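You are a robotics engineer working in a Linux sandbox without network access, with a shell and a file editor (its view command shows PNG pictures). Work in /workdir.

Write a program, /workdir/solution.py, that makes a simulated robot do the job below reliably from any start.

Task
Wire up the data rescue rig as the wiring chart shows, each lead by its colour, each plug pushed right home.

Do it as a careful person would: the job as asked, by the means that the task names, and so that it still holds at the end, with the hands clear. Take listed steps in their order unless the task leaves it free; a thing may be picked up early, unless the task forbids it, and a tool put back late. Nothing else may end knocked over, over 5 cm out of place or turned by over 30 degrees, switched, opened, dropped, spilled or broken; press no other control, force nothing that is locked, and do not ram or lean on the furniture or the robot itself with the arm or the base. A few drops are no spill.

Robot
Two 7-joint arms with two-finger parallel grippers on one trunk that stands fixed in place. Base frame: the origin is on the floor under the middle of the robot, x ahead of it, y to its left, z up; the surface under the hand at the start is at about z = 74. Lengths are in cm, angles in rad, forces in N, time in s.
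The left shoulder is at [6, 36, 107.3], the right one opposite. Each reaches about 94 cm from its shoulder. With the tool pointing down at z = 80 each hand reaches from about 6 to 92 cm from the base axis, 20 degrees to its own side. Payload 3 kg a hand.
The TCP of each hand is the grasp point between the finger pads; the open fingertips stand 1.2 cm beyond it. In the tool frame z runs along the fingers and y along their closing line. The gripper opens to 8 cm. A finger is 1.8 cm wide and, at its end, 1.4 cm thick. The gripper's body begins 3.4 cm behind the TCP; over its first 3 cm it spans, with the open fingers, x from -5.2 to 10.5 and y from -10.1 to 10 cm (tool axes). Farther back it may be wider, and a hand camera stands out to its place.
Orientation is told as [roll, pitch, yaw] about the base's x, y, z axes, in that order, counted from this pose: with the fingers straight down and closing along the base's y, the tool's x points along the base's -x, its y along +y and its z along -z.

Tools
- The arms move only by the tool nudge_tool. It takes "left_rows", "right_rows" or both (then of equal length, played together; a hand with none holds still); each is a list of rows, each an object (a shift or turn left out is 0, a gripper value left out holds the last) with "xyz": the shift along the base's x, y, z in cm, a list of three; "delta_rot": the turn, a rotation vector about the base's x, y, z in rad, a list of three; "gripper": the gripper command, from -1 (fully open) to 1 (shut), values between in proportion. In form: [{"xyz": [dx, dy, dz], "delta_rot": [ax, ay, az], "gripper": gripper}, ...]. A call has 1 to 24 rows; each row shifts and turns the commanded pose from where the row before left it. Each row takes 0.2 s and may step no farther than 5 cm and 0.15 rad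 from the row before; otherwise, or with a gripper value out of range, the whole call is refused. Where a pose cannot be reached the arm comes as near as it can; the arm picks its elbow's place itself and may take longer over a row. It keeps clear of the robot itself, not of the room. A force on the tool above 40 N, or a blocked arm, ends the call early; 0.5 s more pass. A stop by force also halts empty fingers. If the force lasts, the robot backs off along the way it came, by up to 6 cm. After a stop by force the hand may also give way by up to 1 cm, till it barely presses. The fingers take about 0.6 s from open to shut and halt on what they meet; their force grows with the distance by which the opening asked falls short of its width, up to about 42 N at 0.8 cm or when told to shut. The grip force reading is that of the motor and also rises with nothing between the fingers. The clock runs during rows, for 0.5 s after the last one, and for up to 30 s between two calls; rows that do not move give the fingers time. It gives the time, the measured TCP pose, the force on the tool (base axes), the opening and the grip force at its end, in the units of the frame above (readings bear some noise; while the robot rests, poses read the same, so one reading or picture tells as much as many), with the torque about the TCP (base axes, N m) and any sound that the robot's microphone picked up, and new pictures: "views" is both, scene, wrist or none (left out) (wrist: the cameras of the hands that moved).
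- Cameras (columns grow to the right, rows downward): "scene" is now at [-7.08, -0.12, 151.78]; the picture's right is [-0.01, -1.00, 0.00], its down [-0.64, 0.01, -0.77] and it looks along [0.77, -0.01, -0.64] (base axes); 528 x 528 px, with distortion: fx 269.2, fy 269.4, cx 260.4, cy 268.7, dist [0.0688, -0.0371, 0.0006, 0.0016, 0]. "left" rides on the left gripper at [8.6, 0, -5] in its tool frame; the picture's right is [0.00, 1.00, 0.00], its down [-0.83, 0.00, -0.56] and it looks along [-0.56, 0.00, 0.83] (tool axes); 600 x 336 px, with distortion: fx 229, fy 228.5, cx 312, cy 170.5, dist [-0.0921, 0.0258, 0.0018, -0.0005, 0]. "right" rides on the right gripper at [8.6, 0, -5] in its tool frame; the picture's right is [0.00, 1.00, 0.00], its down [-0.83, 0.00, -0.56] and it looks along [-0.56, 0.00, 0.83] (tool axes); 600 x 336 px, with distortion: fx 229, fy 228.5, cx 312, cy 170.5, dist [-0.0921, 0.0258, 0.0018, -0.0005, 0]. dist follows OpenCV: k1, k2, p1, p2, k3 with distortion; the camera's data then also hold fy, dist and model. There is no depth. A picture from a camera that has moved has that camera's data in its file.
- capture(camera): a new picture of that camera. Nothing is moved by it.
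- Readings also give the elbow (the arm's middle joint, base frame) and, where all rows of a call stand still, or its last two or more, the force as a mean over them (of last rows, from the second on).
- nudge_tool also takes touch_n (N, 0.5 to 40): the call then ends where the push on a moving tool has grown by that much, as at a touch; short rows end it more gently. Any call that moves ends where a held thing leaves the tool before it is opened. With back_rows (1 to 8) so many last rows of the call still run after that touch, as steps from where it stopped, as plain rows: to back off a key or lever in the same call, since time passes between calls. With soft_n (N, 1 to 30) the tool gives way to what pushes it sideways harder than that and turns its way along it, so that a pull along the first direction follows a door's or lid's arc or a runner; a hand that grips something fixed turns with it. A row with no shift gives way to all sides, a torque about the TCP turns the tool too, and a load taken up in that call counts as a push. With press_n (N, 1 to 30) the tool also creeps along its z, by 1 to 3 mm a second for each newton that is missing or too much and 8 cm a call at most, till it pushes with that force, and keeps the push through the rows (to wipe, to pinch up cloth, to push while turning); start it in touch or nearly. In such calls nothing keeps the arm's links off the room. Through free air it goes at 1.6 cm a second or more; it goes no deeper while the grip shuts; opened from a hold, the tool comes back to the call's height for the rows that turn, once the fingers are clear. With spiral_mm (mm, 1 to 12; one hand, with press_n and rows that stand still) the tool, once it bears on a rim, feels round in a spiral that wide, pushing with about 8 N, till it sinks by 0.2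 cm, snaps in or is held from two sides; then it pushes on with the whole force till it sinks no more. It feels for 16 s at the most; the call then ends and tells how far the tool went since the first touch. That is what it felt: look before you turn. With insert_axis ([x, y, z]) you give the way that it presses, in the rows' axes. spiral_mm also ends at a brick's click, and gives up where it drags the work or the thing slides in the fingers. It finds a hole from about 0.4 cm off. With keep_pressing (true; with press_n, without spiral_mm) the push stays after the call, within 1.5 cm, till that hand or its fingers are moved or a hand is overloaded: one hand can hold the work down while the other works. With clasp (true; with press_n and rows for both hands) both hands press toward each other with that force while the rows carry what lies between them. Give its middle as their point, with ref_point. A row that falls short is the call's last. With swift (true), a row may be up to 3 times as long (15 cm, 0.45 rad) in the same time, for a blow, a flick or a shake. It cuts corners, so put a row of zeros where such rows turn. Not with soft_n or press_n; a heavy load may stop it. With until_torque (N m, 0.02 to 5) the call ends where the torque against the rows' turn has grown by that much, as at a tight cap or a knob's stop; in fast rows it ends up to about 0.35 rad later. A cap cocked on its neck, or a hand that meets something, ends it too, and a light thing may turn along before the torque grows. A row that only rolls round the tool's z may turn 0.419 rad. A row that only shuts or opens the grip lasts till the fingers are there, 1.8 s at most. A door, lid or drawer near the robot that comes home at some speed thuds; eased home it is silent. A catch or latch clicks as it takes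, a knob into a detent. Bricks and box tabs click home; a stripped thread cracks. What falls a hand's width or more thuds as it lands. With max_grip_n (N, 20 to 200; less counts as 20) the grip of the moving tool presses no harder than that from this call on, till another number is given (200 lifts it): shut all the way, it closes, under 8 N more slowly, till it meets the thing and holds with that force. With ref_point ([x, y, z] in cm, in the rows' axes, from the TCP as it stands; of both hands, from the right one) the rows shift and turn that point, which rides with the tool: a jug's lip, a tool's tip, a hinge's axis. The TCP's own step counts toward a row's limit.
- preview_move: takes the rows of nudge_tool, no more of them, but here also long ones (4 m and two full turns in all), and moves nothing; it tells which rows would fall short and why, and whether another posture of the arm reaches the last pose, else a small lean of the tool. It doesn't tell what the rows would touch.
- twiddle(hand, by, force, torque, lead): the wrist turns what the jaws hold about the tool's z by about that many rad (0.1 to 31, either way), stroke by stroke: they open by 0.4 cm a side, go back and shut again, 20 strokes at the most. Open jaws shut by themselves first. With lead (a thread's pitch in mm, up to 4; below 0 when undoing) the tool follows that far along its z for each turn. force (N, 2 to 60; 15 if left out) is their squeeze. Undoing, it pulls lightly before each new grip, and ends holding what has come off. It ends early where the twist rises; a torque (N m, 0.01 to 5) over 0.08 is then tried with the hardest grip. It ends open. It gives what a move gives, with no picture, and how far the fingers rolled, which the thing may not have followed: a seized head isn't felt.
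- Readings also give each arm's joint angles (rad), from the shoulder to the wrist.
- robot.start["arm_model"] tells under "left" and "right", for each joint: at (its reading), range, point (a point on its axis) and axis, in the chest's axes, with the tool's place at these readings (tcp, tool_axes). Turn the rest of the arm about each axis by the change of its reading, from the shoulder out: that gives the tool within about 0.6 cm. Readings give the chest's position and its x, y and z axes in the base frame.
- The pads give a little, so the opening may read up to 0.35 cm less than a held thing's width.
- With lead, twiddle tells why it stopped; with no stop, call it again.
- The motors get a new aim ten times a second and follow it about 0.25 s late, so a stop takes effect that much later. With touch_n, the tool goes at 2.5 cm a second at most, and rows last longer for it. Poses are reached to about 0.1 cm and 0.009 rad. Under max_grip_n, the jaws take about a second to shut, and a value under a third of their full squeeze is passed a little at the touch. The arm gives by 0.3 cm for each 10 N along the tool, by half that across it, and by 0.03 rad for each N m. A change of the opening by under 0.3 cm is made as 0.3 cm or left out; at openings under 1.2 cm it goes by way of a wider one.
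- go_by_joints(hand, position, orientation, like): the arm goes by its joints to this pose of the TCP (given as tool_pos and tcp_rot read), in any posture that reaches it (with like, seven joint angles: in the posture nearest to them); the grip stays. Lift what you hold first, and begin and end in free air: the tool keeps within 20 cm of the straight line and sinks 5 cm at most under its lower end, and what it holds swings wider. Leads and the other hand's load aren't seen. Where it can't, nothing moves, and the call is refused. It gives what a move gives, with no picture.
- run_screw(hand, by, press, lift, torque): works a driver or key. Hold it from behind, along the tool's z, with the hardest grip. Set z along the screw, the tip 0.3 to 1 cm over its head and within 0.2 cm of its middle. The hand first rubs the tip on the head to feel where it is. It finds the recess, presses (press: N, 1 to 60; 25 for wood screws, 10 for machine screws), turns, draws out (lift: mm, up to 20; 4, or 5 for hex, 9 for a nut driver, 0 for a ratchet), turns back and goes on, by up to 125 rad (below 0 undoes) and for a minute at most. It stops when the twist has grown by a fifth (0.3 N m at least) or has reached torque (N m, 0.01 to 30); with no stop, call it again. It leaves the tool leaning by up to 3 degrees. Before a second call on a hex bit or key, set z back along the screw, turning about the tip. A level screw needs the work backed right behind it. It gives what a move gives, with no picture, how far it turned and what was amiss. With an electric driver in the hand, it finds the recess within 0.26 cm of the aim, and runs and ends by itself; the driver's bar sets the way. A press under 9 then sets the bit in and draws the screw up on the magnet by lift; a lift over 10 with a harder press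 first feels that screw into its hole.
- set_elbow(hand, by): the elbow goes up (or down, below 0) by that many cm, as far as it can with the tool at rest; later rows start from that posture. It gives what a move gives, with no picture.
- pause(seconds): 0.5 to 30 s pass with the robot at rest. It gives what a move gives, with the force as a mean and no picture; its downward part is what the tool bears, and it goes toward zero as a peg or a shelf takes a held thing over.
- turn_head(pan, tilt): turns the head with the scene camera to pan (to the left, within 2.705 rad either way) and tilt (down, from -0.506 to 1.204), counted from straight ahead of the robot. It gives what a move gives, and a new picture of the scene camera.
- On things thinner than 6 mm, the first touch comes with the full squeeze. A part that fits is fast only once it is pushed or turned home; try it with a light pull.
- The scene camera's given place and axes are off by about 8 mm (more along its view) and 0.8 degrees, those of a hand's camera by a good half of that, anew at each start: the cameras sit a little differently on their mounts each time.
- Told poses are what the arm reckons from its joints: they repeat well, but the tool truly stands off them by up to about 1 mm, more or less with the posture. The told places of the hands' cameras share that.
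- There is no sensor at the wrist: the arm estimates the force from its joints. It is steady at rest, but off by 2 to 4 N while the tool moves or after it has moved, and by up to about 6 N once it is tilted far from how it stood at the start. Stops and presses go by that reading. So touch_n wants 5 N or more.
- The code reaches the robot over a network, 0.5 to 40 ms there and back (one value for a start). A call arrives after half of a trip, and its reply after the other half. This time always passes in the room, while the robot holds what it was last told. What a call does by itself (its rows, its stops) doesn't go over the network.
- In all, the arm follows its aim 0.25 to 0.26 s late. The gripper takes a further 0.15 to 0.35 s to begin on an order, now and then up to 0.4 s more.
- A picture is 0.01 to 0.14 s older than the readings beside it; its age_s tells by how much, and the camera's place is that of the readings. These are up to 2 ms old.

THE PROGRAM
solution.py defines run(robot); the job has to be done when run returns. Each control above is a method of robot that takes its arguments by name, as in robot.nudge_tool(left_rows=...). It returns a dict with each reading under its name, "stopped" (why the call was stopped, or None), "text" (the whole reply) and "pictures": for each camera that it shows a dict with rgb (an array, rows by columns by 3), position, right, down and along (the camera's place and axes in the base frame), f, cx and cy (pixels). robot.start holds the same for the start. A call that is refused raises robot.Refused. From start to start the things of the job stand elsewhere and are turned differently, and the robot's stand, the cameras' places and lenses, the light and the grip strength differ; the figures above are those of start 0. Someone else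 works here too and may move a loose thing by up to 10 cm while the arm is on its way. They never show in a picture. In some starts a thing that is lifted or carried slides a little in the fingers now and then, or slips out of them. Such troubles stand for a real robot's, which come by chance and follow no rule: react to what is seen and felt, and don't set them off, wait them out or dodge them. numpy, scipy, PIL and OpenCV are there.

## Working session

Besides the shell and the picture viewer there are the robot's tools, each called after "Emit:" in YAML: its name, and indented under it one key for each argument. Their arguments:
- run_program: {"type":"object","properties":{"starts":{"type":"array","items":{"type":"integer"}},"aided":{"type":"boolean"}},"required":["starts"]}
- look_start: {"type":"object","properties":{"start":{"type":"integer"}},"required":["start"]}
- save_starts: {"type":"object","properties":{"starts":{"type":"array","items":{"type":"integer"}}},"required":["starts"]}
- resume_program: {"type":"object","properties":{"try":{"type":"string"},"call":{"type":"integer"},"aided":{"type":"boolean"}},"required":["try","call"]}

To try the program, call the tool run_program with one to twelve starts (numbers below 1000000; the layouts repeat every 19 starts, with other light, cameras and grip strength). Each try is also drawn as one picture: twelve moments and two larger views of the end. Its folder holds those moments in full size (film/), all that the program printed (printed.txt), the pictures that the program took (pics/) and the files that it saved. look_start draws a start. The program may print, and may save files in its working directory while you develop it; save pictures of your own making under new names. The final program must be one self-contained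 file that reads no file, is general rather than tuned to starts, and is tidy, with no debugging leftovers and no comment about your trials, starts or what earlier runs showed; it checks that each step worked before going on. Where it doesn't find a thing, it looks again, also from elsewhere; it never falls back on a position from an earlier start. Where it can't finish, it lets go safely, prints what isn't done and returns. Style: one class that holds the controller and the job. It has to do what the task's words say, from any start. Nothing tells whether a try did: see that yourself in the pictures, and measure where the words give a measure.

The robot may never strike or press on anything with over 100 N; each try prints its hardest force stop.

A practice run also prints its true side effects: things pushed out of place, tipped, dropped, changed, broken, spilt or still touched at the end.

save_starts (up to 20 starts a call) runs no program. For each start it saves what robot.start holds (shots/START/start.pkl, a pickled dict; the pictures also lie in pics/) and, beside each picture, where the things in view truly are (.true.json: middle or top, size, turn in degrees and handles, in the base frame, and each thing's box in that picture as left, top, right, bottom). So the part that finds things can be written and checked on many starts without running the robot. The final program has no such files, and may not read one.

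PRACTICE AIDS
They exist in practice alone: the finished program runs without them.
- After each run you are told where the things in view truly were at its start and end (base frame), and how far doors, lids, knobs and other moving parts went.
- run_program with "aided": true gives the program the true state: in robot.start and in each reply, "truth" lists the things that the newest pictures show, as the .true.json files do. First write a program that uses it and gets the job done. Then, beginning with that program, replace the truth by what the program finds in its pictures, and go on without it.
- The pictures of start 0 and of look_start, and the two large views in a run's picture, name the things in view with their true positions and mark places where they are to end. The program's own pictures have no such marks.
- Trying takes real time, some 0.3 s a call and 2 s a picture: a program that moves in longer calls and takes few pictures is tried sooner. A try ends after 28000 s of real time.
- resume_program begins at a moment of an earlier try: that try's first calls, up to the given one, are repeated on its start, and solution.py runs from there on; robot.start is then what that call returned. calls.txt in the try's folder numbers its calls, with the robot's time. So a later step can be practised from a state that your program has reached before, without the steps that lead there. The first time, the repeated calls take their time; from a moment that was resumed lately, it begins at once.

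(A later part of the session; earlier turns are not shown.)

```bash
cd /workdir && cat src/e_plan.py
```

```text
    # ---------------------------------------------------------------- what a hand can do where

    def lack(self, pose, opening):
        """How much higher the hand would have to be to clear the fixed things and the plugs that are in."""
        fingers = [(x, side * (opening / 2 + y), z) for x in (-PAD_HALF, PAD_HALF) for side in (-1, 1)
                   for y, z in ((0, -PAD_BELOW), (PAD_THICK, -PAD_BELOW), (1.7, 0.6), (2.7, 2.2))]
        points = pose[:3] + np.vstack([self.hull, fingers]) @ self.axes(pose).T
        boxes = [(0, DEVICE_DEPTH, low, high, top) for low, high, top, _ in DEVICES] + OBSTACLES
        boxes += [(-4.5, 0, SOCKETS[socket][0] - 0.8, SOCKETS[socket][0] + 0.8, 3.8) for socket in self.seated]
        boxes = np.array(boxes) + [-0.35, 0.35, -0.35, 0.35, 0.25]
        x, y = points[:, :1], points[:, 1:2]
        over = (x > boxes[:, 0]) & (x < boxes[:, 1]) & (y > boxes[:, 2]) & (y < boxes[:, 3])
        return np.max((over * boxes[:, 4]).max(1) - points[:, 2])

    def strain(self, hand, pose):
        """How awkward a pose is for the arm; infinite where it is out of reach."""
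        base = self.to_base(pose)
        way = base[:2] - [SHOULDER[0], SHOULDER[1] * SIDE[hand]]
        reach, twist = np.linalg.norm(way), np.degrees(SIDE[hand] * (base[5] - np.arctan2(way[1], way[0])))
        if reach > 78 or not -195 < twist < 135 or base[1] * SIDE[hand] < -29:
            return np.inf
        return max(reach - 66, 0) / 6 + max(twist - 80, 0) / 25 + max(-twist - 130, 0) / 40

    def easiest(self, hand, pose):
        """The pose with its yaw counted the way round that suits the arm, and its strain."""
        options = [pose + [0, 0, 0, 0, 0, turn] for turn in (0, -2 * np.pi, 2 * np.pi)]
        strains = [self.strain(hand, option) for option in options]
        return options[np.argmin(strains)], min(strains)

    def low_pose(self, point, yaw, tilt, gap):
        """The pose with the fingertips that far over the bench."""
        lean = np.radians(tilt)
        return self.pose(*point, gap + PAD_BELOW * np.cos(lean) + PAD_HALF * np.sin(lean), np.degrees(yaw), tilt)

    def plugs_in(self, point, yaw, along, half, but=None):
        """Whether a loose plug reaches into a rectangle."""
        for plug in self.plugs:
            if plug is not but and np.linalg.norm(plug.pose[:2] - point) < max(np.abs(along)) + half + 3:
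                kind = self.kind(plug.colour)
                outline = np.vstack([
                    self.patch(plug.pose[:2], plug.pose[5], (-BODY / 2, BODY / 2 + kind.tip),
                               (-kind.width / 2, kind.width / 2), 0.5),
                    self.patch(plug.pose[:2], plug.pose[5], (-BODY / 2 - RELIEF, 0), (-0.3, 0.3), 0.5)]) - point
                ahead, aside = outline @ self.heading(yaw), outline @ self.heading(yaw + np.pi / 2)
                if np.any((ahead > along[0]) & (ahead < along[1]) & (abs(aside) < half)):
                    return True
        return False

    def arch_over(self, point, yaw, along, half):
        """How high the cords that rise to the sockets stand over a rectangle."""
        arches = np.vstack([np.zeros((0, 3))] + [seat.arch for seat in self.seated.values()])
        ahead, aside = ((arches[:, :2] - point) @ self.heading(yaw + turn) for turn in (0, np.pi / 2))
        over = (ahead > along[0] - CORD) & (ahead < along[1] + CORD) & (abs(aside) < half + CORD / 2)
        return arches[over, 2].max(initial=0)

    def setback_cost(self, colour, deed, point):
        """Grows with the earlier failures of such a deed near this place, and with its repeats."""
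        failures = [entry for entry in self.setbacks
                    if entry[:2] == (colour, deed) and np.linalg.norm(entry[2] - point) < 2.0]
        return 3.0 * len(failures) ** 2 + 0.8 * self.shifts.count((colour, deed))

    def outward(self, plug):
        """1 if the plug lies to the left of its cord, else -1."""
        cord = self.cord_of(plug)
        return np.copysign(1, plug.pose[1] - cord[:40][-1][1] if len(cord) else plug.pose[5])

    @staticmethod
    def draw_needed(y, side, socket, bars):
        """How far a plug at y has to be drawn back along its cord so that it can be lifted to its
        socket without hooking a lead that lies over the cord at one of the bars."""
        length = 0.0
        for beyond in sorted((y - bar) * side for bar in bars):
            if beyond - length > -3.0 and (beyond < (y - SOCKETS[socket][0]) * side or beyond - length < 3.0):
                length = beyond + 5.0
        return length

    def bars(self, plug):
        """The places in y where leads that are plugged in lie over a plug's cord."""
        anchored = {seat.colour for seat in self.seated.values()}
        return [y for y, colour in self.covers(plug) if colour in anchored]

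    def grasp_pose(self, pose, gap):
        return self.low_pose(pose[:2] - GRASP_BACK * self.heading(pose[5]), pose[5], GRASP_TILT, gap)

    def hands_for(self, colour, pose, socket):
        """The hands that can take a plug that lies so and bring it to the socket, the best first."""
        grasp = self.grasp_pose(pose, 0.15)
        if self.lack(grasp, self.kind(colour).width + 1.0) > 0:
            return []
        costs = [(self.easiest(hand, grasp)[1] + self.strain(hand, self.home_pose(socket)), hand) for hand in SIDE]
        return sorted(entry for entry in costs if np.isfinite(entry[0]))

    def body_grip(self, plug):
        """The cost of taking a plug by its body and how far over the bench the fingertips stay; None if blocked."""
        half, point, yaw = self.kind(plug.colour).width / 2, plug.pose[:2], plug.pose[5]
        if plug.misfit > (0.3 if plug.pose[3] else 0.25) or point[0] < BENCH_EDGE + 0.8:
            return None
        if self.plugs_in(point, yaw, (-1.5, 0.8), half + 2.15, plug):
            return None
        body = self.labels_at(self.patch(point, yaw, (-1.6, 1.2), (0.2 - half, half - 0.2)))
        if np.mean((body > 0) & (body != self.number(plug.colour))) > 0.04:
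            return None
        sides = np.vstack([self.patch(point, yaw, (-1.5, 0.8), span)
                           for span in ((half, half + 2.2), (-half - 2.2, -half))])
        labels = self.labels_at(sides)
        clear = abs((sides - point) @ self.heading(yaw + np.pi / 2)) > half + 0.7
        cords = (labels > 0) & (clear | (labels != self.number(plug.colour)))
        arch = self.arch_over(point, yaw, (-1.3, 0.6), half + 1.9)
        return 0.5 * cords.any() + (6.0 if arch > 1.2 else arch), 0.42 if cords.any() else 0.15

    def plan_grasp(self, plug, socket, partner, length):
        """How to take a plug and put it in, drawing its partner along by that length on the way; or None."""
        point, hands, grip = plug.pose[:2], self.hands_for(plug.colour, plug.pose, socket), self.body_grip(plug)
        if not hands or grip is None:
            return None
        draws = {hand: self.plan_draw(hand, plug, partner, length) if length else None for _, hand in hands}
        strain, hand = min((strain + 2.5 * (length > 0 and draws[hand] is None), hand) for strain, hand in hands)
        cost = grip[0] + strain + self.setback_cost(plug.colour, 'grasp', point)
        cost += 9.0 * any((bar - point[1]) * (bar - SOCKETS[socket][0]) < 0 for bar in self.bars(plug))
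        tip, half = (0.8, BODY / 2 + self.kind(plug.colour).tip + 0.5), self.kind(plug.colour).width / 2
        labels = set(self.labels_at(self.patch(point, plug.pose[5], tip, (-half, half))))
        covered = bool(labels - {0, self.number(plug.colour)}) or self.arch_over(point, plug.pose[5], tip, half) > 0
        return Record(deed='grasp', plug=plug, socket=socket, point=point, cost=cost + 1.5 * covered,
                      hand=hand, gap=grip[1], draw=draws[hand], covered=covered)

    def plan_draw(self, hand, plug, partner, length):
        """Where to hold a plug so that the other plug of its lead slides that far along its cord."""
        goal = self.cord_of(partner)[:max(int(2 * length) - 4, 1)][-1]
        side, x = np.copysign(1, plug.pose[1] - goal[1]), -16.0
        square = (LEAD_LENGTH[plug.colour] - 1.0) ** 2 - (x - goal[0]) ** 2
        for y in np.arange(53.0, -30.0, -1.0) * side:
            z = np.sqrt(max(square - (y - goal[1]) ** 2, 0))
            pose, strain = self.easiest(hand, self.pose(x, y, z, 90 * side, GRASP_TILT))
            if np.isfinite(strain) and (TRAVEL_Z + 1 if abs(y) > 42 else CARRY_Z) <= z < 36:
                return pose
        return None

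    def landing_cost(self, plug, socket, pose):
        """How ill a place suits a plug that is to be taken from there; infinite if it cannot be."""
        point, yaw, half = pose[:2], pose[5], self.kind(plug.colour).width / 2
        hands = self.hands_for(plug.colour, pose, socket)
        if not hands or self.plugs_in(point, yaw, (-3.5, 3.0), half + 2.6, plug):
            return np.inf
        around = self.patch(point, yaw, (-3.5, 3.0), (-half - 2.6, half + 2.6), 0.3)
        labels = self.labels_at(around)
        other = (labels > 0) & (labels != self.number(plug.colour))
        aside = abs((around - point) @ self.heading(yaw + np.pi / 2))
        cost = 1.5 * (other & (aside < half + 0.3)).any() + 0.7 * (other & (aside < half + 1.0)).any()
        cost += 0.4 * other.any() + 3.0 * (self.arch_over(point, yaw, (-3.0, 2.5), half + 2.4) > 1.2)
        return cost + 0.5 * hands[0][0] + 0.02 * abs(point[1] - SOCKETS[socket][0])

    def anchors(self, colour):
        """Where the cord of a lead leaves those of its plugs that are in."""
        return [np.array([-BODY - RELIEF, SOCKETS[name][0]]) for name in WIRING[colour] if name in self.seated]

    def landings(self, plug, socket):
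        """Places to lay a plug down where it can be taken, as (cost, pose), the best first. It lies there
        in line with the rest of its cord, or with the way it was dragged."""
        cord, side, bars = self.cord_of(plug), self.outward(plug), self.bars(plug)
        draw = self.draw_needed(plug.pose[1], side, socket, bars)
        tethers = [(end, max(np.linalg.norm(plug.pose[:2] - end), 31.0)) for end in self.anchors(plug.colour)]
        places = []
        for x in np.arange(-19.0, -12.0, 1.1):
            for inward in np.arange(-6.0, max(16.0, draw + 5.0) + 0.1):
                point = np.array([x, plug.pose[1] - side * inward])
                way, back = point - cord[:45 + int(2 * max(inward, 0))][-1], plug.pose[:2] - point
                if (abs(point[1]) > 39 or np.linalg.norm(back) < 3
                        or any(np.linalg.norm(point - end) > length for end, length in tethers)):
                    continue
                cost = 0.1 * np.linalg.norm(back) + 5.0 * (self.draw_needed(point[1], side, socket, bars) > 0)
                cost += 0.3 * max(x + 13.5, -17.0 - x, 0)
                yaws = [(np.clip(np.arctan2(way[1], way[0]), -1.6, 1.6), cost)]
                if back @ self.heading(plug.pose[5]) > -2.0:
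                    yaws.append((np.arctan2(back[1], back[0]), cost + 1.0))
                for yaw, cost in yaws:
                    pose = np.r_[point, 0.6, 0, 0, yaw]
                    places.append((cost + self.landing_cost(plug, socket, pose), pose))
        return sorted((place for place in places if np.isfinite(place[0])), key=lambda place: place[0])

    def holds(self, plug):
        """Places to hold a lead near a plug: its body, and its cord, askew if need be."""
        cord, own, grip = self.cord_of(plug), self.number(plug.colour), self.body_grip(plug)
        if grip is not None:
            width = self.kind(plug.colour).width
            yield Record(point=plug.pose[:2] - GRASP_BACK * self.heading(plug.pose[5]), yaw=plug.pose[5], width=width,
                         opening=width + 1.0, gap=grip[1], length=GRASP_BACK, cost=grip[0] + 0.5)
        anchored = [self.number(seat.colour) for seat in self.seated.values()]
        lying = LEAD_LENGTH[plug.colour] - 2 * (BODY + RELIEF) - ARCH[0][-1] * (own in anchored)
        for index in range(3, min(len(cord) - 8, 60, int(2 * lying)), 2):
            point, way = cord[index], cord[index - 2] - cord[index + 2]
            if point[0] < BENCH_EDGE + 0.6 or self.labels_at(point) != own:
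                continue
            for skew in np.radians([0, 25, -25, 45, -45, 58, -58, 68, -68]):
                yaw = np.arctan2(way[1], way[0]) + skew
                opening = min(max(2 * (0.55 + PAD_HALF * abs(np.sin(skew))) / np.cos(skew), 1.5), 8.0)
                span = opening / 2 + PAD_THICK + 0.2
                ground = self.patch(point, yaw, (-1.1, 1.1), (-span, span))
                labels = self.labels_at(ground)
                tips = abs((ground - point) @ self.heading(yaw + np.pi / 2)) > opening / 2 + 0.1
                if (labels[tips] == own).sum() > 2 or self.plugs_in(point, yaw, (-1.1, 1.1), span):
                    continue
                others, caught = set(labels) - {0, own}, set(labels[~tips]) - {0, own}
                cost = 0.125 * index + 1.2 * skew ** 2 + 6.0 * bool(others) + 6.0 * bool(caught & set(anchored))
                cost += 3.0 * self.arch_over(point, yaw, (-PAD_HALF, PAD_HALF), span)
                yield Record(point=point, yaw=yaw, width=CORD, opening=opening, gap=0.05,
                             length=0.5 * index + BODY / 2 + RELIEF, cost=cost)

    def pinches(self, plug):
        """For each place to hold a lead, the best way for each hand, facing the plug or facing back."""
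        found = []
        for hold in self.holds(plug):
            cost = hold.cost + self.setback_cost(plug.colour, 'carry', hold.point)
            for back in (0, np.pi):
                poses = (self.low_pose(hold.point, self.wrapped(hold.yaw + back), tilt, hold.gap) for tilt in (4, 10))
                pose = next((pose for pose in poses if self.lack(pose, hold.opening) <= 0), None)
                for hand in SIDE if pose is not None else ():
                    turned, strain = self.easiest(hand, pose)
                    found.append(Record(hold=hold, hand=hand, pose=turned, back=back,
                                        cost=cost + 0.5 * strain + 0.3 * bool(back)))
        ranked = sorted((pinch for pinch in found if np.isfinite(pinch.cost)), key=lambda pinch: -pinch.cost)
        return list({(pinch.hold.length, pinch.hand, pinch.back): pinch for pinch in ranked}.values())

    def plan_carry(self, plug, socket):
        """How to take a lead and lay its plug down in a better place, or None. A plug goes along
        with a hold near it, and only trails behind a far one."""
        pinches, bars, anchors, plans = self.pinches(plug), self.bars(plug), self.anchors(plug.colour), []
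        for cost, place in self.landings(plug, socket) if pinches else ():
            back = plug.pose[:2] - place[:2]
            astray = np.linalg.norm(back - max(back @ self.heading(place[5]), 0) * self.heading(place[5]))
            for pinch in pinches:
                length = pinch.hold.length
                point = place[:2] - length * self.heading(place[5])
                if point[0] < BENCH_EDGE + (-7.0 if anchors and length > 9.0 else 1.5) or abs(point[1]) > 42:
                    continue
                if any(np.linalg.norm(point - anchor) > LEAD_LENGTH[plug.colour] - length - 5.0 for anchor in anchors):
                    continue
                turn = self.wrapped(place[5] + pinch.back - pinch.pose[5])
                total = pinch.cost + cost + 0.4 * abs(turn) + astray * max(length - 7.0, 0) / 15
                total += 6.0 * any((bar - point[1]) * (bar - pinch.pose[1]) < 0 for bar in bars)
                total += 0.7 * max(BENCH_EDGE + 1.5 - point[0], 0)
                plans.append((total, pinch, point, turn))
        options = []
        for total, pinch, point, turn in sorted(plans, key=lambda plan: plan[0])[:400]:
            goal = self.low_pose(point, pinch.pose[5] + turn, 4, pinch.hold.gap + 0.3)
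            options.append((total + 0.5 * self.strain(pinch.hand, goal), pinch, goal))
        for total, pinch, goal in sorted(options, key=lambda option: option[0]):
            if np.isinf(total) or self.plugs_in(goal[:2], goal[5], (-1.2, 1.2), 2.6, plug):
                continue
            lift = max(0.8 * pinch.hold.length, 4.0) if plug.pose[0] < BENCH_EDGE + 1.5 else 2.0
            start = pinch.pose + [0, 0, lift, 0, 0, 0]
            middle = np.r_[min(start[0], goal[0]), (start[1] + goal[1]) / 2, start[2:]]
            path = [start, middle if start[0] > goal[0] else start, self.at_height(goal, start[2])]
            for anchor in anchors:
                tether = max(np.linalg.norm(pose[:2] - anchor) for pose in (start, goal)) + 0.3
                radius = np.sqrt(max(tether ** 2 - (start[2] - SOCKET_Z) ** 2, tether ** 2 / 3))
                for pose in path:
                    pose[:2] = anchor + (pose[:2] - anchor) * min(radius / np.linalg.norm(pose[:2] - anchor), 1)
            path.append(goal)
            if all(self.lack(a + (b - a) * k, pinch.hold.width + 1.4) <= 0
                   for a, b in zip(path, path[1:]) for k in (0.25, 0.5, 0.75, 1)):
                return Record(deed='carry', plug=plug, point=pinch.pose[:2], hand=pinch.hand, pose=pinch.pose,
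                              opening=pinch.hold.opening, width=pinch.hold.width, path=path, cost=3.0 + total)
        return None

    def plan_rake(self, plug):
        """How to draw a cord away from the devices with the shut fingers, or None."""
        cord, best = self.cord_of(plug), None
        for index in range(3, min(len(cord) - 6, 70), 2):
            point, way = cord[index], cord[index - 2] - cord[index + 2]
            if point[0] < -11.0 or abs(way[0]) > abs(way[1]):
                continue
            edges = (point + [shift, 0] for shift in np.arange(0.4, 3.5, 0.15))
            bare = (edge for edge in edges if not self.labels_at(self.patch(edge, 0, (-0.2, 0.7), (-1.6, 1.6))).any())
            edge = next(bare, None)
            if edge is None or self.plugs_in(edge, 0, (-0.3, 1.9), 1.7):
                continue
            poses = (self.raking_pose(edge, tilt) for tilt in (10, 16, 22, 26))
            pose = next((pose for pose in poses if self.lack(pose, 0.0) <= 0), None)
            if pose is None:
                continue
            end = np.array([-13.2, edge[1]])
            lane = self.patch(edge, 0, (end[0] - edge[0] - 0.5, 0), (-1.7, 1.7), 0.25)
            labels = self.labels_at(lane)
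            cost = 4.5 + 0.15 * index + 1.0 * len(set(labels) - {0, self.number(plug.colour)})
            cost += 4.0 * (self.arch_over(edge, 0, (end[0] - edge[0], 1.8), 1.7) > 1.2)
            cost += self.setback_cost(plug.colour, 'rake', point)
            cost += 2.0 * self.plugs_in(edge, 0, (end[0] - edge[0] - 2.0, 0), 2.0, plug)
            cost += 2.0 * self.plugs_in(np.array([-12.0, plug.pose[1]]), 0, (-3.0, 9.0), 2.0, plug)
            strain, hand = min((self.strain(hand, pose) + 0.01 * abs(edge[1] - 25 * side), hand)
                               for hand, side in SIDE.items())
            if np.isfinite(strain) and (best is None or cost + strain < best.cost):
                best = Record(deed='rake', plug=plug, point=point, hand=hand, pose=pose,
                              end=self.raking_pose(end, 10), cost=cost + strain)
        return best

    def raking_pose(self, edge, tilt):
        """The pose that puts the near edge of the fingertips on this place of the bench."""
        lean = np.radians(tilt)
        return self.low_pose(edge + [PAD_HALF * np.cos(lean) - PAD_BELOW * np.sin(lean), 0], 0.0, tilt, 0.06)

    # ---------------------------------------------------------------- what to do next

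    def errands(self):
        """Each loose plug with its socket; the left plug of a lead goes to the left socket."""
        pairs = []
        for colour, sockets in WIRING.items():
            empty = sorted((socket for socket in sockets if socket not in self.seated), key=SOCKETS.get)
            plugs = [plug for plug in self.plugs if plug.colour == colour]
            hidden = self.hidden_plug(colour) if len(plugs) < len(empty) else None
            pairs += zip(sorted(plugs + [hidden] * (hidden is not None), key=lambda plug: plug.pose[1]), empty)
        return pairs

    def orders(self, errands):
        """For each errand, the order that begins with it and hooks the fewest leads round each other:
        its cost, and how far each plug has to be drawn back before its turn."""
        anchored = {seat.colour for seat in self.seated.values()}
        covers = [self.covers(plug) for plug, _ in errands]

        def begin_with(index, done):
            plug, socket = errands[index]
            started = [errands[k][0].colour for k in done]
            fixed = [y for y, colour in covers[index] if colour in anchored]
            fixed += [SOCKETS[errands[k][1]][0] for k in done if errands[k][0].colour != plug.colour]
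            loose = [y for y, colour in covers[index] if colour not in started]
            needs = [self.draw_needed(plug.pose[1], self.outward(plug), socket, bars)
                     for bars in (fixed, fixed + loose)]
            if plug.colour in started:
                cost = 0.5 * (needs[1] > 0) + 0.06 * needs[1] + 3.0 * (needs[1] > 30)
            else:
                cost = 3.5 * (needs[0] > 0) + 2.0 * (needs[1] > 0)
            cost += 0.3 * len({other.colour for k, (other, _) in enumerate(errands) if k not in done}
                              & (anchored | set(started)) - {plug.colour})
            rest, draws = best_after(done | {index})
            return cost + rest, {**draws, index: needs[1]}

        @lru_cache(maxsize=None)
        def best_after(done):
            return min((begin_with(index, done) for index in range(len(errands)) if index not in done),
                       key=lambda order: order[0], default=(0.0, {}))

        return [begin_with(index, frozenset()) for index in range(len(errands))]

    def plan_errand(self, plug, socket, partner, draw):
        """How to put a plug in, or to bring it to where it can be taken; or None."""
        plans = [self.plan_grasp(plug, socket, partner, draw)]
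        if (plans[0] is None or plans[0].cost > 5.0) and len(self.cord_of(plug)) > 12:
            plans += [self.plan_carry(plug, socket), self.plan_rake(plug) if plug.pose[0] > -11.5 else None]
        return min((plan for plan in plans if plan is not None), key=lambda plan: plan.cost, default=None)

    def choose(self):
        """The next deed, or None."""
        errands, ranked, best = self.errands(), [], None
        for (plug, socket), (cost, draws) in zip(errands, self.orders(errands)):
            partner, draw = next(((other, draws[k]) for k, (other, _) in enumerate(errands)
                                  if other.colour == plug.colour and other is not plug), (None, 0.0))
            if partner is None or partner.pose[0] < BENCH_EDGE + 0.8 or not len(self.cord_of(partner)):
                draw = 0.0
            cost -= 20.0 * (plug.pose[0] < BENCH_EDGE + 0.8)
            cost += 1.0 * sum(entry[0] == plug.colour for entry in self.setbacks[-4:])
            ranked.append((cost, plug, socket, partner, draw))
        for cost, plug, socket, partner, draw in sorted(ranked, key=lambda entry: entry[0]):
            if best is not None and best[0] <= cost:
                break
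            plan = self.plan_errand(plug, socket, partner, draw)
            if plan is not None and (best is None or cost + 0.25 * plan.cost < best[0]):
                best = cost + 0.25 * plan.cost, plan
```

```bash
cd /workdir && cat src/d_leads.py; cat x3.py; cat mkres2.py
```

```text
    # ---------------------------------------------------------------- the leads

    @staticmethod
    def kind(colour):
        return KINDS[SOCKETS[WIRING[colour][0]][1]]

    def draped(self, view, pose, opening):
        """For the left and the right finger, the part that is hidden by a lead. In the view of a
        raised hand's own camera, only a lead that hangs on a finger can hide it."""
        share = np.max(list(self.shares(view).values()), 0)
        across, z = np.meshgrid(np.linspace(-1, 1, 12), np.linspace(-0.9, 1.9, 24))
        inner = np.stack([0.7 * across, 0.1 + (z > 0.7) * (0.7 + 0.6 * (z - 0.7)), z], -1)
        front = np.stack([np.full_like(z, -0.8), (inner[..., 1] + 1.15 + 0.6 * np.maximum(z - 0.7, 0)) / 2, z], -1)
        fingers = [(np.vstack([inner, front]) + [0, opening / 2, 0]) * [1, side, 1] for side in (1, -1)]
        return [np.mean(self.sample(view, share, pose[:3] + points @ self.axes(pose).T) > 0.6) for points in fingers]

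    def overlook(self, y, back=0.0):
        """The pose from which a hand's camera sees the mat and the sockets round this y."""
        return self.pose(-7.5 - back, y, TRAVEL_Z, tilt=-25)

    def survey(self, shift=0.0):
        """Looks down on the whole mat and finds the cords and the loose plugs."""
        self.views = []
        stations = [(30.0, -10.0), (10.0, -30.0)]
        if abs(self.aimed('left')[1]) < abs(self.aimed('right')[1]):
            stations.reverse()
        for pair in stations:
            paths = {hand: [self.overlook(y + shift, abs(shift))] for hand, y in zip(SIDE, pair)}
            self.move(paths, opening=8.0, settle=1)
            self.views += [self.look(hand) for hand in SIDE]
        self.chart_mat()

    def chart_mat(self):
        """Makes a map of the mat from the views: 0 where it is bare, else the number of the lead."""
        x, y = np.meshgrid(np.arange(*MAP_X, MAP_CELL), np.arange(*MAP_Y, MAP_CELL), indexing='ij')
        cells = np.stack([x, y, np.full_like(x, CORD / 2)], -1)
        nearest = np.argmin([abs(y[0] - view.origin[1]) for view in self.views], 0)
        self.labels = np.zeros(x.shape, np.uint8)
        for index, view in enumerate(self.views):
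            band = cells[:, nearest == index]
            if view.hand not in self.mat:
                self.mat[view.hand] = np.median(self.sample(view, self.chroma(view.rgb), band[80:220]), (0, 1))
            shares = np.stack(list(self.shares(view).values()), -1)
            for low, high, top, _ in DEVICES:
                corners = [(a, b, c) for a in (-0.1, DEVICE_DEPTH + 0.3) for c in (0, top + 0.3)
                           for b in np.linspace(low - 0.3, high + 0.3, 4)]
                cv2.fillConvexPoly(shares, cv2.convexHull(self.project(view, corners).round().astype(np.int32)), 0)
            shares = self.sample(view, shares, band)
            self.labels[:, nearest == index] = np.where(shares.max(2) > 0.42, shares.argmax(2) + 1, 0)
        self.labels[(x > 0) & (abs(y) < DEVICES[0][1])] = 0
        self.check_seats()
        for socket, seat in self.seated.items():
            seat.cord = self.trace(seat.colour, self.shadow((-BODY - RELIEF, SOCKETS[socket][0], SOCKET_Z)), np.pi)
            seat.arch = self.arch(seat.cord)
        self.plugs = [plug for colour in WIRING for plug in self.find_plugs(colour)]

    def views_near(self, y):
        return sorted(self.views, key=lambda view: abs(view.origin[1] - y))

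    def view_over(self, y):
        return self.views_near(y)[0]

    def shadow(self, point):
        """Where a point that stands off the bench shows on the map."""
        eye = self.view_over(point[1]).origin
        return (eye + (point - eye) * (eye[2] - CORD / 2) / (eye[2] - point[2]))[:2]

    def arch(self, cord):
        """The true course of the raised part of a cord that was followed on the map from a socket."""
        points = []
        for point, length in zip(cord, np.arange(0, ARCH[0][-1], 0.5)):
            eye, z = self.view_over(point[1]).origin, np.interp(length, *ARCH)
            points.append([*(eye[:2] + (point - eye[:2]) * (eye[2] - z) / (eye[2] - CORD / 2)), z])
        return np.reshape(points, (-1, 3))

    @staticmethod
    def number(colour):
        return list(CHROMA).index(colour) + 1

    def cells(self, points):
        cells = np.round((np.asarray(points) - [MAP_X[0], MAP_Y[0]]) / MAP_CELL).astype(int)
        cells = np.clip(cells, 0, np.array(self.labels.shape) - 1)
        return cells[..., 0], cells[..., 1]

    def labels_at(self, points):
        return self.labels[self.cells(points)]

    def patch(self, point, yaw, along, across, step=0.15):
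        """Points that fill a rectangle laid out from a point, along a heading and across it."""
        a, b = np.meshgrid(*[np.linspace(low, high, int((high - low) / step) + 2) for low, high in (along, across)])
        return point + a.reshape(-1, 1) * self.heading(yaw) + b.reshape(-1, 1) * self.heading(yaw + np.pi / 2)

    def find_plugs(self, colour):
        """The loose plugs of a lead: thick ends on the map that a plug's outline fits."""
        kind, own = self.kind(colour), self.labels == self.number(colour)
        likeness = np.where(own, 1.0, 0.5 * (self.labels > 0)).astype(np.float32)
        likeness = cv2.copyMakeBorder(likeness, 50, 50, 50, 50, cv2.BORDER_CONSTANT)
        u, v = np.mgrid[-35:36, -35:36] * MAP_CELL
        yaws, kernels = np.radians(np.arange(-180, 180, 10)), []
        for yaw in yaws:
            along, across = u * np.cos(yaw) + v * np.sin(yaw), abs(v * np.cos(yaw) - u * np.sin(yaw))
            gap = np.maximum(abs(along) - BODY / 2, across - kind.width / 2)
            tail = (abs(abs(along) - 2.3) < 0.6) & (across < 0.25)
            parts = [(gap < 0, 1.0), ((gap > 0.45) & (gap < 0.9) & (across > 0.6), -1.0),
                     (tail & (along < 0), 0.25), (tail & (along > 0), -0.25)]
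            kernels.append(sum(weight * part / part.sum() for part, weight in parts).astype(np.float32))
        thickness, plugs = cv2.GaussianBlur(own.astype(np.float32), (0, 0), 4.5), []
        for socket in set(WIRING[colour]) & set(self.seated):
            line, column = self.cells(self.shadow((-BODY, SOCKETS[socket][0], SOCKET_Z)))
            cv2.circle(thickness, (int(column), int(line)), 26, 0, -1)
        for _ in range(5):
            line, column = np.unravel_index(thickness.argmax(), thickness.shape)
            if thickness[line, column] < 0.52:
                break
            scores = np.array([cv2.matchTemplate(likeness[line:line + 101, column:column + 101], kernel, cv2.TM_CCORR)
                               for kernel in kernels])
            turn, down, right = np.unravel_index(scores.argmax(), scores.shape)
            line, column = line + down - 15, column + right - 15
            cv2.circle(thickness, (int(column), int(line)), 24, 0, -1)
            point = np.array([MAP_X[0] + line * MAP_CELL, MAP_Y[0] + column * MAP_CELL, CORD / 2])
            view = self.view_over(point[1])
            point += (view.origin - point) * (kind.height - CORD) / 2 / view.origin[2]
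            if scores.max() > 0.7:
                pose, misfit = self.fit_lying(view, colour, np.r_[point, 0, 0, yaws[turn]])
                plugs.append(Record(colour=colour, pose=pose, misfit=misfit, score=scores.max(), cord=None))
        found = []
        for plug in sorted(plugs, key=lambda plug: -plug.score):
            if plug.misfit < 0.3 and all(np.linalg.norm((plug.pose - other.pose)[:2]) > 1.1 for other in found):
                found.append(plug)
        for plug in found:
            reverse = Record(colour=colour, pose=plug.pose + [0, 0, 0, 0, 0, np.pi], cord=None)
            if len(self.cord_of(plug)) < 8 and len(self.cord_of(reverse)) > 24:
                plug.pose, plug.cord = reverse.pose, reverse.cord
        return found[:len(set(WIRING[colour]) - set(self.seated))]

    def fit_plug(self, view, colour, guess, spread):
        """Fits a plug's outline to its colour in a view. spread tells how far each part of the pose
        may be off. Gives the pose and the share of the outline that does not fit."""
        kind, shares, spread = self.kind(colour), self.shares(view), np.array(spread, float)
        signs = np.stack(np.meshgrid(*[(-0.5, 0.5)] * 3), -1).reshape(-1, 3)
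        body = signs * (np.array([BODY, kind.width, kind.height]) - 2 * ROUNDING)
        relief = signs * (np.array([RELIEF + 0.4, 0.7, 0.6]) - 2 * ROUNDING) - ((BODY + RELIEF) / 2 - 0.2, 0, 0)
        cord = signs * (1.3, 0.8, 0.8) - (BODY / 2 + RELIEF + 0.7, 0, 0)
        scale = view.picture['f'] / max((guess[:3] - view.origin) @ view.axes[2], 1.0)
        others = np.max([share for name, share in shares.items() if name != colour], 0)
        others = cv2.dilate(others, np.ones((3, 3), np.uint8))
        full = np.clip(cv2.dilate(shares[colour], np.ones((5, 5), np.uint8)), 0.45, 0.85)
        free = spread > 0

        def distance(corners, pose, pixels):
            outline = self.project(view, pose[:3] + corners @ self.axes(pose).T)
            outline = outline[cv2.convexHull(outline.astype(np.float32), returnPoints=False)[:, 0]]
            normals = (np.roll(outline, -1, 0) - outline) @ [[0, -1], [1, 0]]
            normals /= np.linalg.norm(normals, axis=1, keepdims=True) + 1e-9
            return (pixels @ normals.T - (outline * normals).sum(1)).max(1) / scale - ROUNDING

        def errors(values, pixels, seen, soft):
            pose = guess.copy()
            pose[free] += values * spread[free]
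            gap = np.minimum(distance(body, pose, pixels), distance(relief, pose, pixels))
            return np.r_[0.5 - 0.5 * np.tanh(gap / soft) - seen, 0.3 * values]

        stride, half = max(int(scale / 14), 1), int(4.2 * scale)
        box = np.stack(np.meshgrid(*[np.arange(-half, half + 1, stride)] * 2), -1).reshape(-1, 2)
        box += self.project(view, guess[:3]).round().astype(int)
        box = box[self.inside(view, box)]
        pose, values = guess.copy(), np.zeros(free.sum())
        for margin, soft in ((0.9, 0.2), (0.4, 0.03 + 0.8 / scale)):
            gap = distance(body, pose, box)
            keep = (gap < margin) & (others[box[:, 1], box[:, 0]] < 0.4)
            keep &= (gap < 0) | (distance(cord, pose, box) > 0)
            pixels, core = box[keep], gap[keep] < 0
            if core.sum() < max(20, 0.3 * (gap < 0).sum()):
                return pose, 1.0
            share = shares[colour][pixels[:, 1], pixels[:, 0]]
            light = view.rgb[pixels[:, 1], pixels[:, 0]].max(1)
            share = share * np.minimum(light / (0.45 * np.median(light[core]) + 1), 1) ** 2
            seen = np.clip(2 * share / full[pixels[:, 1], pixels[:, 0]] - 0.5, 0, 1)
            fit = least_squares(errors, values, args=(pixels, seen, soft), max_nfev=25)
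            values = fit.x
            pose[free] = guess[free] + values * spread[free]
        if seen[distance(body, pose, pixels) < 0].sum() < 0.3 * core.sum():
            return pose, 1.0
        return pose, np.abs(fit.fun[:len(seen)]).sum() / core.sum()

    def fit_lying(self, view, colour, guess):
        """Fits a plug that lies on the mat: flat, or else twisted up on its edge by its cord."""
        kind, spread = self.kind(colour), (1, 1, 0, 0, 0, 0.5)
        flat = self.fit_plug(view, colour, guess, spread)
        if flat[1] < 0.2 or kind.width == kind.height:
            return flat
        on_edge = self.fit_plug(view, colour, np.r_[guess[:2], kind.width / 2, np.pi / 2, guess[4:]], spread)
        return on_edge if on_edge[1] < 0.7 * flat[1] else flat

    def fit_pitch(self, view, colour, flat):
        """A plug's pose from a view that took it for flat: its cord may prop it up on its tip,
        which shows in the views of the survey."""
        kind, options = self.kind(colour), []
        others = self.views_near(flat[1])[:2]
        for pitch in np.radians([0, 16, 22, 28, 35, 43]):
            z = max(kind.height / 2 * np.cos(pitch), 0.25 * np.cos(pitch) + (BODY / 2 + kind.tip) * np.sin(pitch))
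            middle = view.origin + (flat[:3] - view.origin) * (view.origin[2] - z) / (view.origin[2] - flat[2])
            pose = np.r_[middle, 0, pitch, flat[5]]
            misfit = sum(self.fit_plug(other, colour, pose, (0.3, 0.3, 0, 0, 0, 0))[1] for other in others)
            options.append((misfit + 0.08 * (pitch > 0), pose))
        return min(options, key=lambda option: option[0])[1]

    def trace(self, colour, start, yaw=None):
        """The cord from a point on it to its far end, as points 0.5 cm apart: the longest smooth
        way along its colour that sets out with about this heading and does not double back."""
        own = self.labels == self.number(colour)
        away = cv2.distanceTransform((~own).astype(np.uint8), cv2.DIST_L2, 3) * MAP_CELL
        gain = np.minimum(cv2.GaussianBlur(own.astype(np.float32), (0, 0), 2.0) / 0.6, 1.0) - np.minimum(away, 0.8)
        gain = np.where(own | (self.labels == 0), gain, np.maximum(gain, 0.0))
        gain[0], gain[-1], gain[:, 0], gain[:, -1] = -0.1, -0.8, -0.8, -0.8
        gain[self.cells(self.patch((0, 0), 0, (0, 1.5), (-DEVICES[0][1], DEVICES[0][1]), 0.09))] = -0.1
        yaws = np.radians(np.arange(0, 360, 10.0))
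        if yaw is not None:
            yaws = yaw + np.radians(np.arange(-30, 31, 10.0))
            gain[self.cells(self.patch(start, yaw, (-4.0, 0.0), (-1.0, 1.0), 0.05))] = -0.2
        turns = np.radians([-125, -70, -34, -18, -7, 0, 7, 18, 34, 70, 125])
        bending = np.minimum(5.0 * turns ** 2, 2.0 * abs(turns) ** 0.5)
        paths, scores, best = np.tile(start, (len(yaws), 1, 1)), np.zeros(len(yaws)), (3.0, np.zeros((0, 2)))
        for _ in range(int(2 * LEAD_LENGTH[colour])):
            parents, yaws = np.repeat(np.arange(len(yaws)), len(turns)), (yaws[:, None] + turns).ravel()
            points = paths[parents, -1] + 0.5 * self.heading(yaws).T
            ends = points.reshape(len(paths), len(turns), 1, 2)
            gaps = [(paths[:, None, :-1, k] - ends[..., k]) ** 2 for k in (0, 1)]
            again = (gaps[0] + gaps[1] < 0.5).any(2).ravel()
            gains = gain[self.cells(points)]
            scores = (scores[:, None] - bending).ravel() + np.where(again, np.minimum(gains, -0.2), gains)
            order = np.argsort(-scores)
            states = np.round(np.c_[points, self.wrapped(yaws)][order] / 0.35) @ [1e6, 1e3, 1]
            keep = order[np.sort(np.unique(states, return_index=True)[1])[:200]]
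            paths = np.concatenate([paths[parents[keep]], points[keep, None]], 1)
            yaws, scores = yaws[keep], scores[keep]
            if scores[0] > best[0]:
                best = scores[0], paths[0]
            elif scores[0] < best[0] - 8.0:
                break
        return best[1]

    def cord_of(self, plug):
        if plug.cord is None:
            rear = plug.pose[:2] - (BODY / 2 + RELIEF) * self.heading(plug.pose[5])
            plug.cord = self.trace(plug.colour, rear, plug.pose[5] + np.pi)
        return plug.cord

    def covers(self, plug):
        """Where a plug's cord lies under another lead, as pairs of y and that lead's colour: there the
        other one shows on it, or on both sides of a gap in it."""
        cord, own, found = self.cord_of(plug), self.number(plug.colour), set()
        for start, end in zip(cord, cord[1:]):
            yaw = np.arctan2(*(end - start)[::-1])
            for point in np.linspace(start, end, 7):
                over = {self.labels_at(point)}
                if own not in over and own not in self.labels_at(
                        self.patch(point, yaw, (-0.12, 0.12), (-0.15, 0.15), 0.1)):
                    left, right = (set(self.labels_at(self.patch(point, yaw, (-0.9, 0.9), span)))
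                                   for span in ((0.3, 0.7), (-0.7, -0.3)))
                    over |= left & right
                found |= {(round(point[1]), list(CHROMA)[label - 1]) for label in over - {0, own}}
        return sorted(found)

    def hidden_plug(self, colour):
        """A stand-in for a plug that is not seen: the far end of its cord, if that can be followed."""
        known = [self.cord_of(plug) for plug in self.plugs if plug.colour == colour]
        known += [seat.cord for seat in self.seated.values() if seat.colour == colour]
        cells = np.argwhere(self.labels == self.number(colour)) * MAP_CELL + [MAP_X[0], MAP_Y[0]]
        if not known and len(cells):
            half = self.trace(colour, cells[len(cells) // 2])
            known = [self.trace(colour, half[-1])] if len(half) else []
        cord = known[0][::-1] if known else ()
        if len(cord) < 24:
            return None
        way = cord[0] - cord[6]
        pose = np.r_[cord[2], 0.6, 0, 0, np.arctan2(way[1], way[0])]
        return Record(colour=colour, pose=pose, misfit=1.0, cord=cord[6:])

    def home_pose(self, socket):
        return self.pose(-BODY / 2, SOCKETS[socket][0], SOCKET_Z)

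    def fit_seated(self, colour, socket):
        """How far a plug in a socket is off its home pose, and the misfit of its outline. One that
        the survey does not show well is looked at again from straight above."""
        home, spread = self.home_pose(socket), (0.5, 0.1, 0, 0, 0, 0.03)
        pose, misfit = self.fit_plug(self.view_over(home[1]), colour, home, spread)
        if misfit > 0.33:
            hand = 'left' if home[1] + self.rig[1] > 0 else 'right'
            self.approach(hand, self.overlook(home[1]), 8.0, settle=1)
            pose, misfit = self.fit_plug(self.look(hand), colour, home, spread)
        return pose - home, misfit

    def check_seats(self):
        """Notes for each plug that was put in whether it is home, has crept out or is gone."""
        for socket, seat in list(self.seated.items()):
            error, misfit = self.fit_seated(seat.colour, socket)
            seat.out, seat.aside = -error[0], error[1]
            if misfit > 0.5 or seat.out > 1.2:
                del self.seated[socket]
                continue
            if seat.first is None:
                seat.first = seat.out
            seat.loose = seat.out > min(0.27, seat.first + 0.15) or abs(error[5]) > 0.1 or not seat.snapped



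def run(robot):
    w = RigWirer(robot); w.rig = np.array([63.6, -10.0, 0.0]); h = 'right'
    now = w.where(h)
    w.grip(h, 8.0); w.look(h)
    w.move({h: [w.pose(-13, now[1], 14)]}, step=2, settle=2); w.look(h)
    for roll in (-25, -40, -55):
        w.move({h: [w.pose(-13, now[1], 13, roll=roll)]}, step=2, settle=4); w.look(h); print(w.where(h).round(2), w.state[h + '_joint angles'])
    w.move({h: [w.pose(-13, now[1], 16)]}, step=2, settle=2); w.look(h)
# mkres2.py ncycles RUN:CYCLE ... : one solution.py for several resumes, told apart by the clock
import sys,pickle
n=int(sys.argv[1]); states={}
for a in sys.argv[2:]:
    run,c=a.split(':'); c=int(c)
    d=pickle.load(open(f'runs/{run}/dev.pkl','rb')); cy=d['cycles'][c]
    t=[float(l.split()[3]) for l in open(f'runs/{run}/log.txt') if l.startswith(f'CYCLE {c} ')][0]
    call=[l.split() for l in open(f'runs/{run}/calls.txt') if float(l.split()[1])<t+0.1][-1]
    print(run,c,call)
    states[t]=(d['rig'].tolist(),{k:v.tolist() for k,v in d['mount'].items()},{k:v.tolist() for k,v in d['mat'].items()},{k:v.colour for k,v in cy['seated'].items()})
extra=f'''
def _cal(s):
    S={states}
    rig,mount,mat,seated=S[min(S,key=lambda t:abs(t-s.state['time']))]
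    s.rig=np.array(rig); s.mount={{k:np.array(v) for k,v in mount.items()}}; s.mat={{k:np.array(v,np.float32) for k,v in mat.items()}}
    s.seated={{k:Record(colour=v,snapped=True,first=None,pushes=0,pressed=False,loose=False) for k,v in seated.items()}}
    return True
Dev.calibrate=_cal
_st=Dev.step
Dev.step=lambda s: s.cyc<{n} and _st(s)
'''
open('solution.py','w').write(open('final.py').read()+open('src/dev.py').read()+extra)
```

```bash
cd /workdir && bash mk.sh && cat src/c_vision.py && cat runs/075_start1092/calls.txt | head -50
```

```text
    # ---------------------------------------------------------------- cameras

    def look(self, hand):
        picture = self.robot.capture(camera=hand)['pictures'][hand]
        view = Record(hand=hand, picture=picture, rgb=picture['rgb'], shares=None)
        return self.place(view, self.rig, self.mount[hand])

    def place(self, view, rig, mount):
        """Sets the view's camera in the rig's frame, corrected for how it sits on its mount."""
        origin, axes = self.placement(rig)
        told = np.array([view.picture[name] for name in ('right', 'down', 'along')], float)
        view.origin = (view.picture['position'] + mount[:3] @ told - origin) @ axes
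        view.axes = Rotation.from_rotvec(mount[3:]).as_matrix().T @ told @ axes
        return view

    @staticmethod
    def project(view, points):
        """Pixels of points; those far outside the field of view land far outside the picture."""
        local = (np.asarray(points, float) - view.origin) @ view.axes.T
        depth = np.maximum(local[..., 2], 0.01)
        x, y = np.clip(local[..., 0] / depth, -3, 3), np.clip(local[..., 1] / depth, -3, 3)
        lens = view.picture
        k1, k2, p1, p2, k3 = lens['dist']
        r2 = x * x + y * y
        scale = 1 + r2 * (k1 + r2 * (k2 + r2 * k3))
        return np.stack([(x * scale + 2 * p1 * x * y + p2 * (r2 + 2 * x * x)) * lens['f'] + lens['cx'],
                         (y * scale + 2 * p2 * x * y + p1 * (r2 + 2 * y * y)) * lens['fy'] + lens['cy']], -1)

    @staticmethod
    def inside(view, pixels, border=0):
        size = np.array(view.rgb.shape[1::-1]) - 1
        return np.all((pixels >= border) & (pixels <= size - border), -1)

    def sample(self, view, image, points, method=cv2.INTER_LINEAR):
        pixels = self.project(view, points).astype(np.float32)
        return cv2.remap(image, pixels[..., 0], pixels[..., 1], method)

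    @staticmethod
    def chroma(rgb):
        red, green, blue = np.moveaxis(np.log(cv2.GaussianBlur(rgb.astype(np.float32), (0, 0), 0.6) + 12), -1, 0)
        return np.stack([(red - blue) / 2 ** 0.5, (2 * green - red - blue) / 6 ** 0.5], -1)

    def shares(self, view):
        """For each lead, how much of its colour each pixel shows."""
        if view.shares is None:
            chroma = self.chroma(view.rgb) - self.mat[view.hand]
            view.shares = {}
            for colour, (a, b) in CHROMA.items():
                size = np.hypot(a, b)
                along = np.maximum(chroma @ [a, b] / size, 0)
                across = chroma @ [-b, a] / size / (0.06 + 0.18 * along)
                view.shares[colour] = (along / size * np.exp(-np.minimum(across ** 4, 50))).astype(np.float32)
        return view.shares

    # ---------------------------------------------------------------- the rig

    def find_rig(self, views):
        """Rough place of the rig: where the devices' colours match the pictures best."""
        points, colours = [], []
        for low, high, top, rgb in DEVICES:
            for y in np.arange(low + 0.6, high, 1.5):
                points += [(0, y, 0.7), (0, y, top / 2), (0, y, top - 0.7), (0.8, y, top), (7.5, y, top),
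                           (-0.8, y, 0), (-2, y, 0)]
                colours += [np.multiply(rgb, 0.8)] * 3 + [np.multiply(rgb, 1.1)] * 2 + [MAT_RGB] * 2
        x, y, z = np.transpose(points)
        expected = np.log(np.array(colours) + 10)
        views = [self.place(view, np.zeros(3), np.zeros(6)) for view in views]
        images = [np.log(cv2.GaussianBlur(view.rgb, (0, 0), 1.5).astype(np.float32) + 10) for view in views]

        def best_of(*ranges):
            rigs = np.stack(np.meshgrid(*ranges), -1).reshape(-1, 3)
            cos, sin = np.cos(rigs[:, 2:]), np.sin(rigs[:, 2:])
            world = np.stack([rigs[:, :1] + cos * x - sin * y, rigs[:, 1:2] + sin * x + cos * y, z + 0 * cos], -1)
            score = 0
            for view, image in zip(views, images):
                seen = self.inside(view, self.project(view, world))[..., None]
                error = self.sample(view, image, world) - expected
                error -= (error * seen).sum(1, keepdims=True) / (seen.sum(1, keepdims=True) + 1e-9)
                light = error.mean(2, keepdims=True)
                match = np.exp(-light ** 2 / 0.12 - ((error - light) ** 2).sum(2, keepdims=True) / 0.03)
                score = score + (seen * (match - 0.2)).sum((1, 2))
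            return rigs[score.argmax()]

        rig = best_of(np.arange(54, 80, 1.5), np.arange(-24, 24, 2.0), np.radians(np.arange(-12, 13, 3)))
        for step in (0.5, 0.2):
            rig = best_of(*[value + np.arange(-4, 5) * step * unit for value, unit in zip(rig, (1, 1, 0.02))])
        return rig

    def find_socket(self, view, name, radius):
        """The middle of a socket on its face, found as a hole with a rim; None if it is not seen well."""
        y, kind = SOCKETS[name]
        guess = np.array([0.0, y, SOCKET_Z])
        if not self.inside(view, self.project(view, guess), 15):
            return None
        cell, (wide, high), reach = 0.02, KINDS[kind].hole, int(radius / 0.02)
        columns, lines = int((wide / 2 + 0.35) / cell), int((high / 2 + 0.35) / cell)
        u, v = np.meshgrid(np.arange(-columns, columns + 1) * cell, np.arange(-lines, lines + 1) * cell)
        distance = np.hypot(u, v) - wide / 2 if kind == 'barrel' else np.maximum(abs(u) - wide / 2, abs(v) - high / 2)
        blur = 0.8 * (guess - view.origin) @ view.axes[2] / view.picture['f'] / cell
        shapes = [cv2.GaussianBlur(np.clip(0.5 - (distance - rim) / cell, 0, 1), (0, 0), blur) for rim in (0, 0.08)]
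        basis = np.linalg.qr(np.stack([a.ravel() for a in [np.ones_like(u), u, v] + shapes], 1))[0]
        across, up = np.meshgrid(np.arange(-columns - reach, columns + reach + 1) * cell,
                                 np.arange(-lines - reach, lines + reach + 1) * cell)
        face = guess + np.stack([0 * up, across, up], -1)
        patch = self.sample(view, view.rgb.mean(2).astype(np.float32), face, cv2.INTER_CUBIC)
        patch -= patch.mean()
        parts = [cv2.matchTemplate(patch, b.reshape(u.shape).astype(np.float32), cv2.TM_CCORR) ** 2 for b in basis.T]
        energy = cv2.matchTemplate(patch ** 2, np.ones(u.shape, np.float32), cv2.TM_CCORR) - sum(parts[:3])
        score = (parts[3] + parts[4]) / (np.maximum(energy, 0) + 0.5 * u.size)
        line, column = np.unravel_index(score.argmax(), score.shape)
        if score.max() < 0.7 or not (0 < line < 2 * reach and 0 < column < 2 * reach):
            return None
        return guess + np.array([0, column - reach, line - reach]) * cell

    def fit_rig(self, views):
        """Fits the rig's place and both camera mounts to the sockets seen; True if they agree."""
        values = np.r_[self.rig, np.zeros(12)]
        mounts = {'left': slice(3, 9), 'right': slice(9, 15)}

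        def errors(values, sightings):
            for view in views:
                self.place(view, values[:3], values[mounts[view.hand]])
            misses = [self.project(view, (0, SOCKETS[name][0], SOCKET_Z)) - pixel for view, name, pixel in sightings]
            return np.concatenate(misses + [values[3:] / np.tile([1, 1, 1, 0.02, 0.02, 0.02], 2)])

        for radius in (1.5, 0.5, 0.3):
            errors(values, [])
            found = [(view, name, self.find_socket(view, name, radius)) for view in views for name in SOCKETS]
            sightings = [(view, name, self.project(view, point)) for view, name, point in found if point is not None]
            if len(sightings) < 12:
                return False
            fit = least_squares(errors, values, args=(sightings,), loss='cauchy', f_scale=radius * 2.5, x_scale='jac')
            values = fit.x
        good = np.linalg.norm(fit.fun[:-12].reshape(-1, 2), axis=1) < 1.5
        if any(sum(ok and view.hand == hand for ok, (view, _, _) in zip(good, sightings)) < 9 for hand in SIDE):
            return False
        self.rig, self.mount = values[:3], {hand: values[mounts[hand]] for hand in SIDE}
        return True

    def calibrate(self):
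        """Finds the rig, then measures it and the cameras from several sides."""
        stations = [((-9, 27, 11, -20, 8, 0), (-9, -9, 10, 0, 14, 0)),
                    ((-8, 24, 8, 0, 16, 0), (-9, -14, 9, 30, 10, 8)),
                    ((-9, 14, 9, 25, 10, -8), (-8, -24, 8, 0, 16, 0)),
                    ((-9, 6, 10, -15, 14, 0), (-9, -30, 11, -20, 8, -8))]
        self.move({hand: [self.aimed(hand, z=max(24.0 - self.aimed(hand)[2], 0.0))] for hand in SIDE}, opening=8.0)
        for attempt, (x, y, z) in enumerate([(50, 20, 28), (42, 28, 34), (56, 18, 26)]):
            above = {hand: [self.to_rig(self.pose(x, y * side, BENCH_Z + z))] for hand, side in SIDE.items()}
            self.move(above, settle=1)
            self.rig = self.find_rig([self.look(hand) for hand in SIDE])
            views = []
            for pair in stations:
                poses = [self.pose(*station) + [-attempt, 0, attempt, 0, 0, 0] for station in pair]
                self.move({hand: [pose] for hand, pose in zip(SIDE, poses)}, settle=2)
                views += [self.look(hand) for hand in SIDE]
            self.move({hand: [self.aimed(hand, z=7.0)] for hand in SIDE})
            if self.fit_rig(views):
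                return True
        return False

1 1.3 s nudge_tool
2 3.0 s nudge_tool
3 3.0 s capture
4 3.1 s capture
5 5.9 s nudge_tool
6 6.0 s capture
7 6.0 s capture
8 8.0 s nudge_tool
9 8.0 s capture
10 8.0 s capture
11 10.0 s nudge_tool
12 10.0 s capture
13 10.0 s capture
14 12.2 s nudge_tool
15 12.2 s capture
16 12.2 s capture
17 13.2 s nudge_tool
18 16.9 s nudge_tool
19 16.9 s capture
20 16.9 s capture
21 18.8 s nudge_tool
22 18.9 s capture
23 18.9 s capture
24 23.8 s nudge_tool
25 28.5 s nudge_tool
26 29.9 s nudge_tool
27 32.4 s nudge_tool
28 33.6 s nudge_tool
29 44.7 s nudge_tool
30 46.7 s nudge_tool
31 49.4 s nudge_tool
32 50.9 s nudge_tool
33 54.0 s nudge_tool
34 54.1 s capture
35 54.1 s capture
36 56.0 s nudge_tool
37 56.0 s capture
38 56.1 s capture
39 60.7 s nudge_tool
40 64.4 s nudge_tool
41 64.4 s capture
42 66.2 s nudge_tool
43 67.3 s nudge_tool
44 69.8 s nudge_tool
45 71.0 s nudge_tool
46 71.0 s capture
47 84.5 s nudge_tool
48 84.5 s capture
49 85.9 s nudge_tool
50 87.2 s nudge_tool
```

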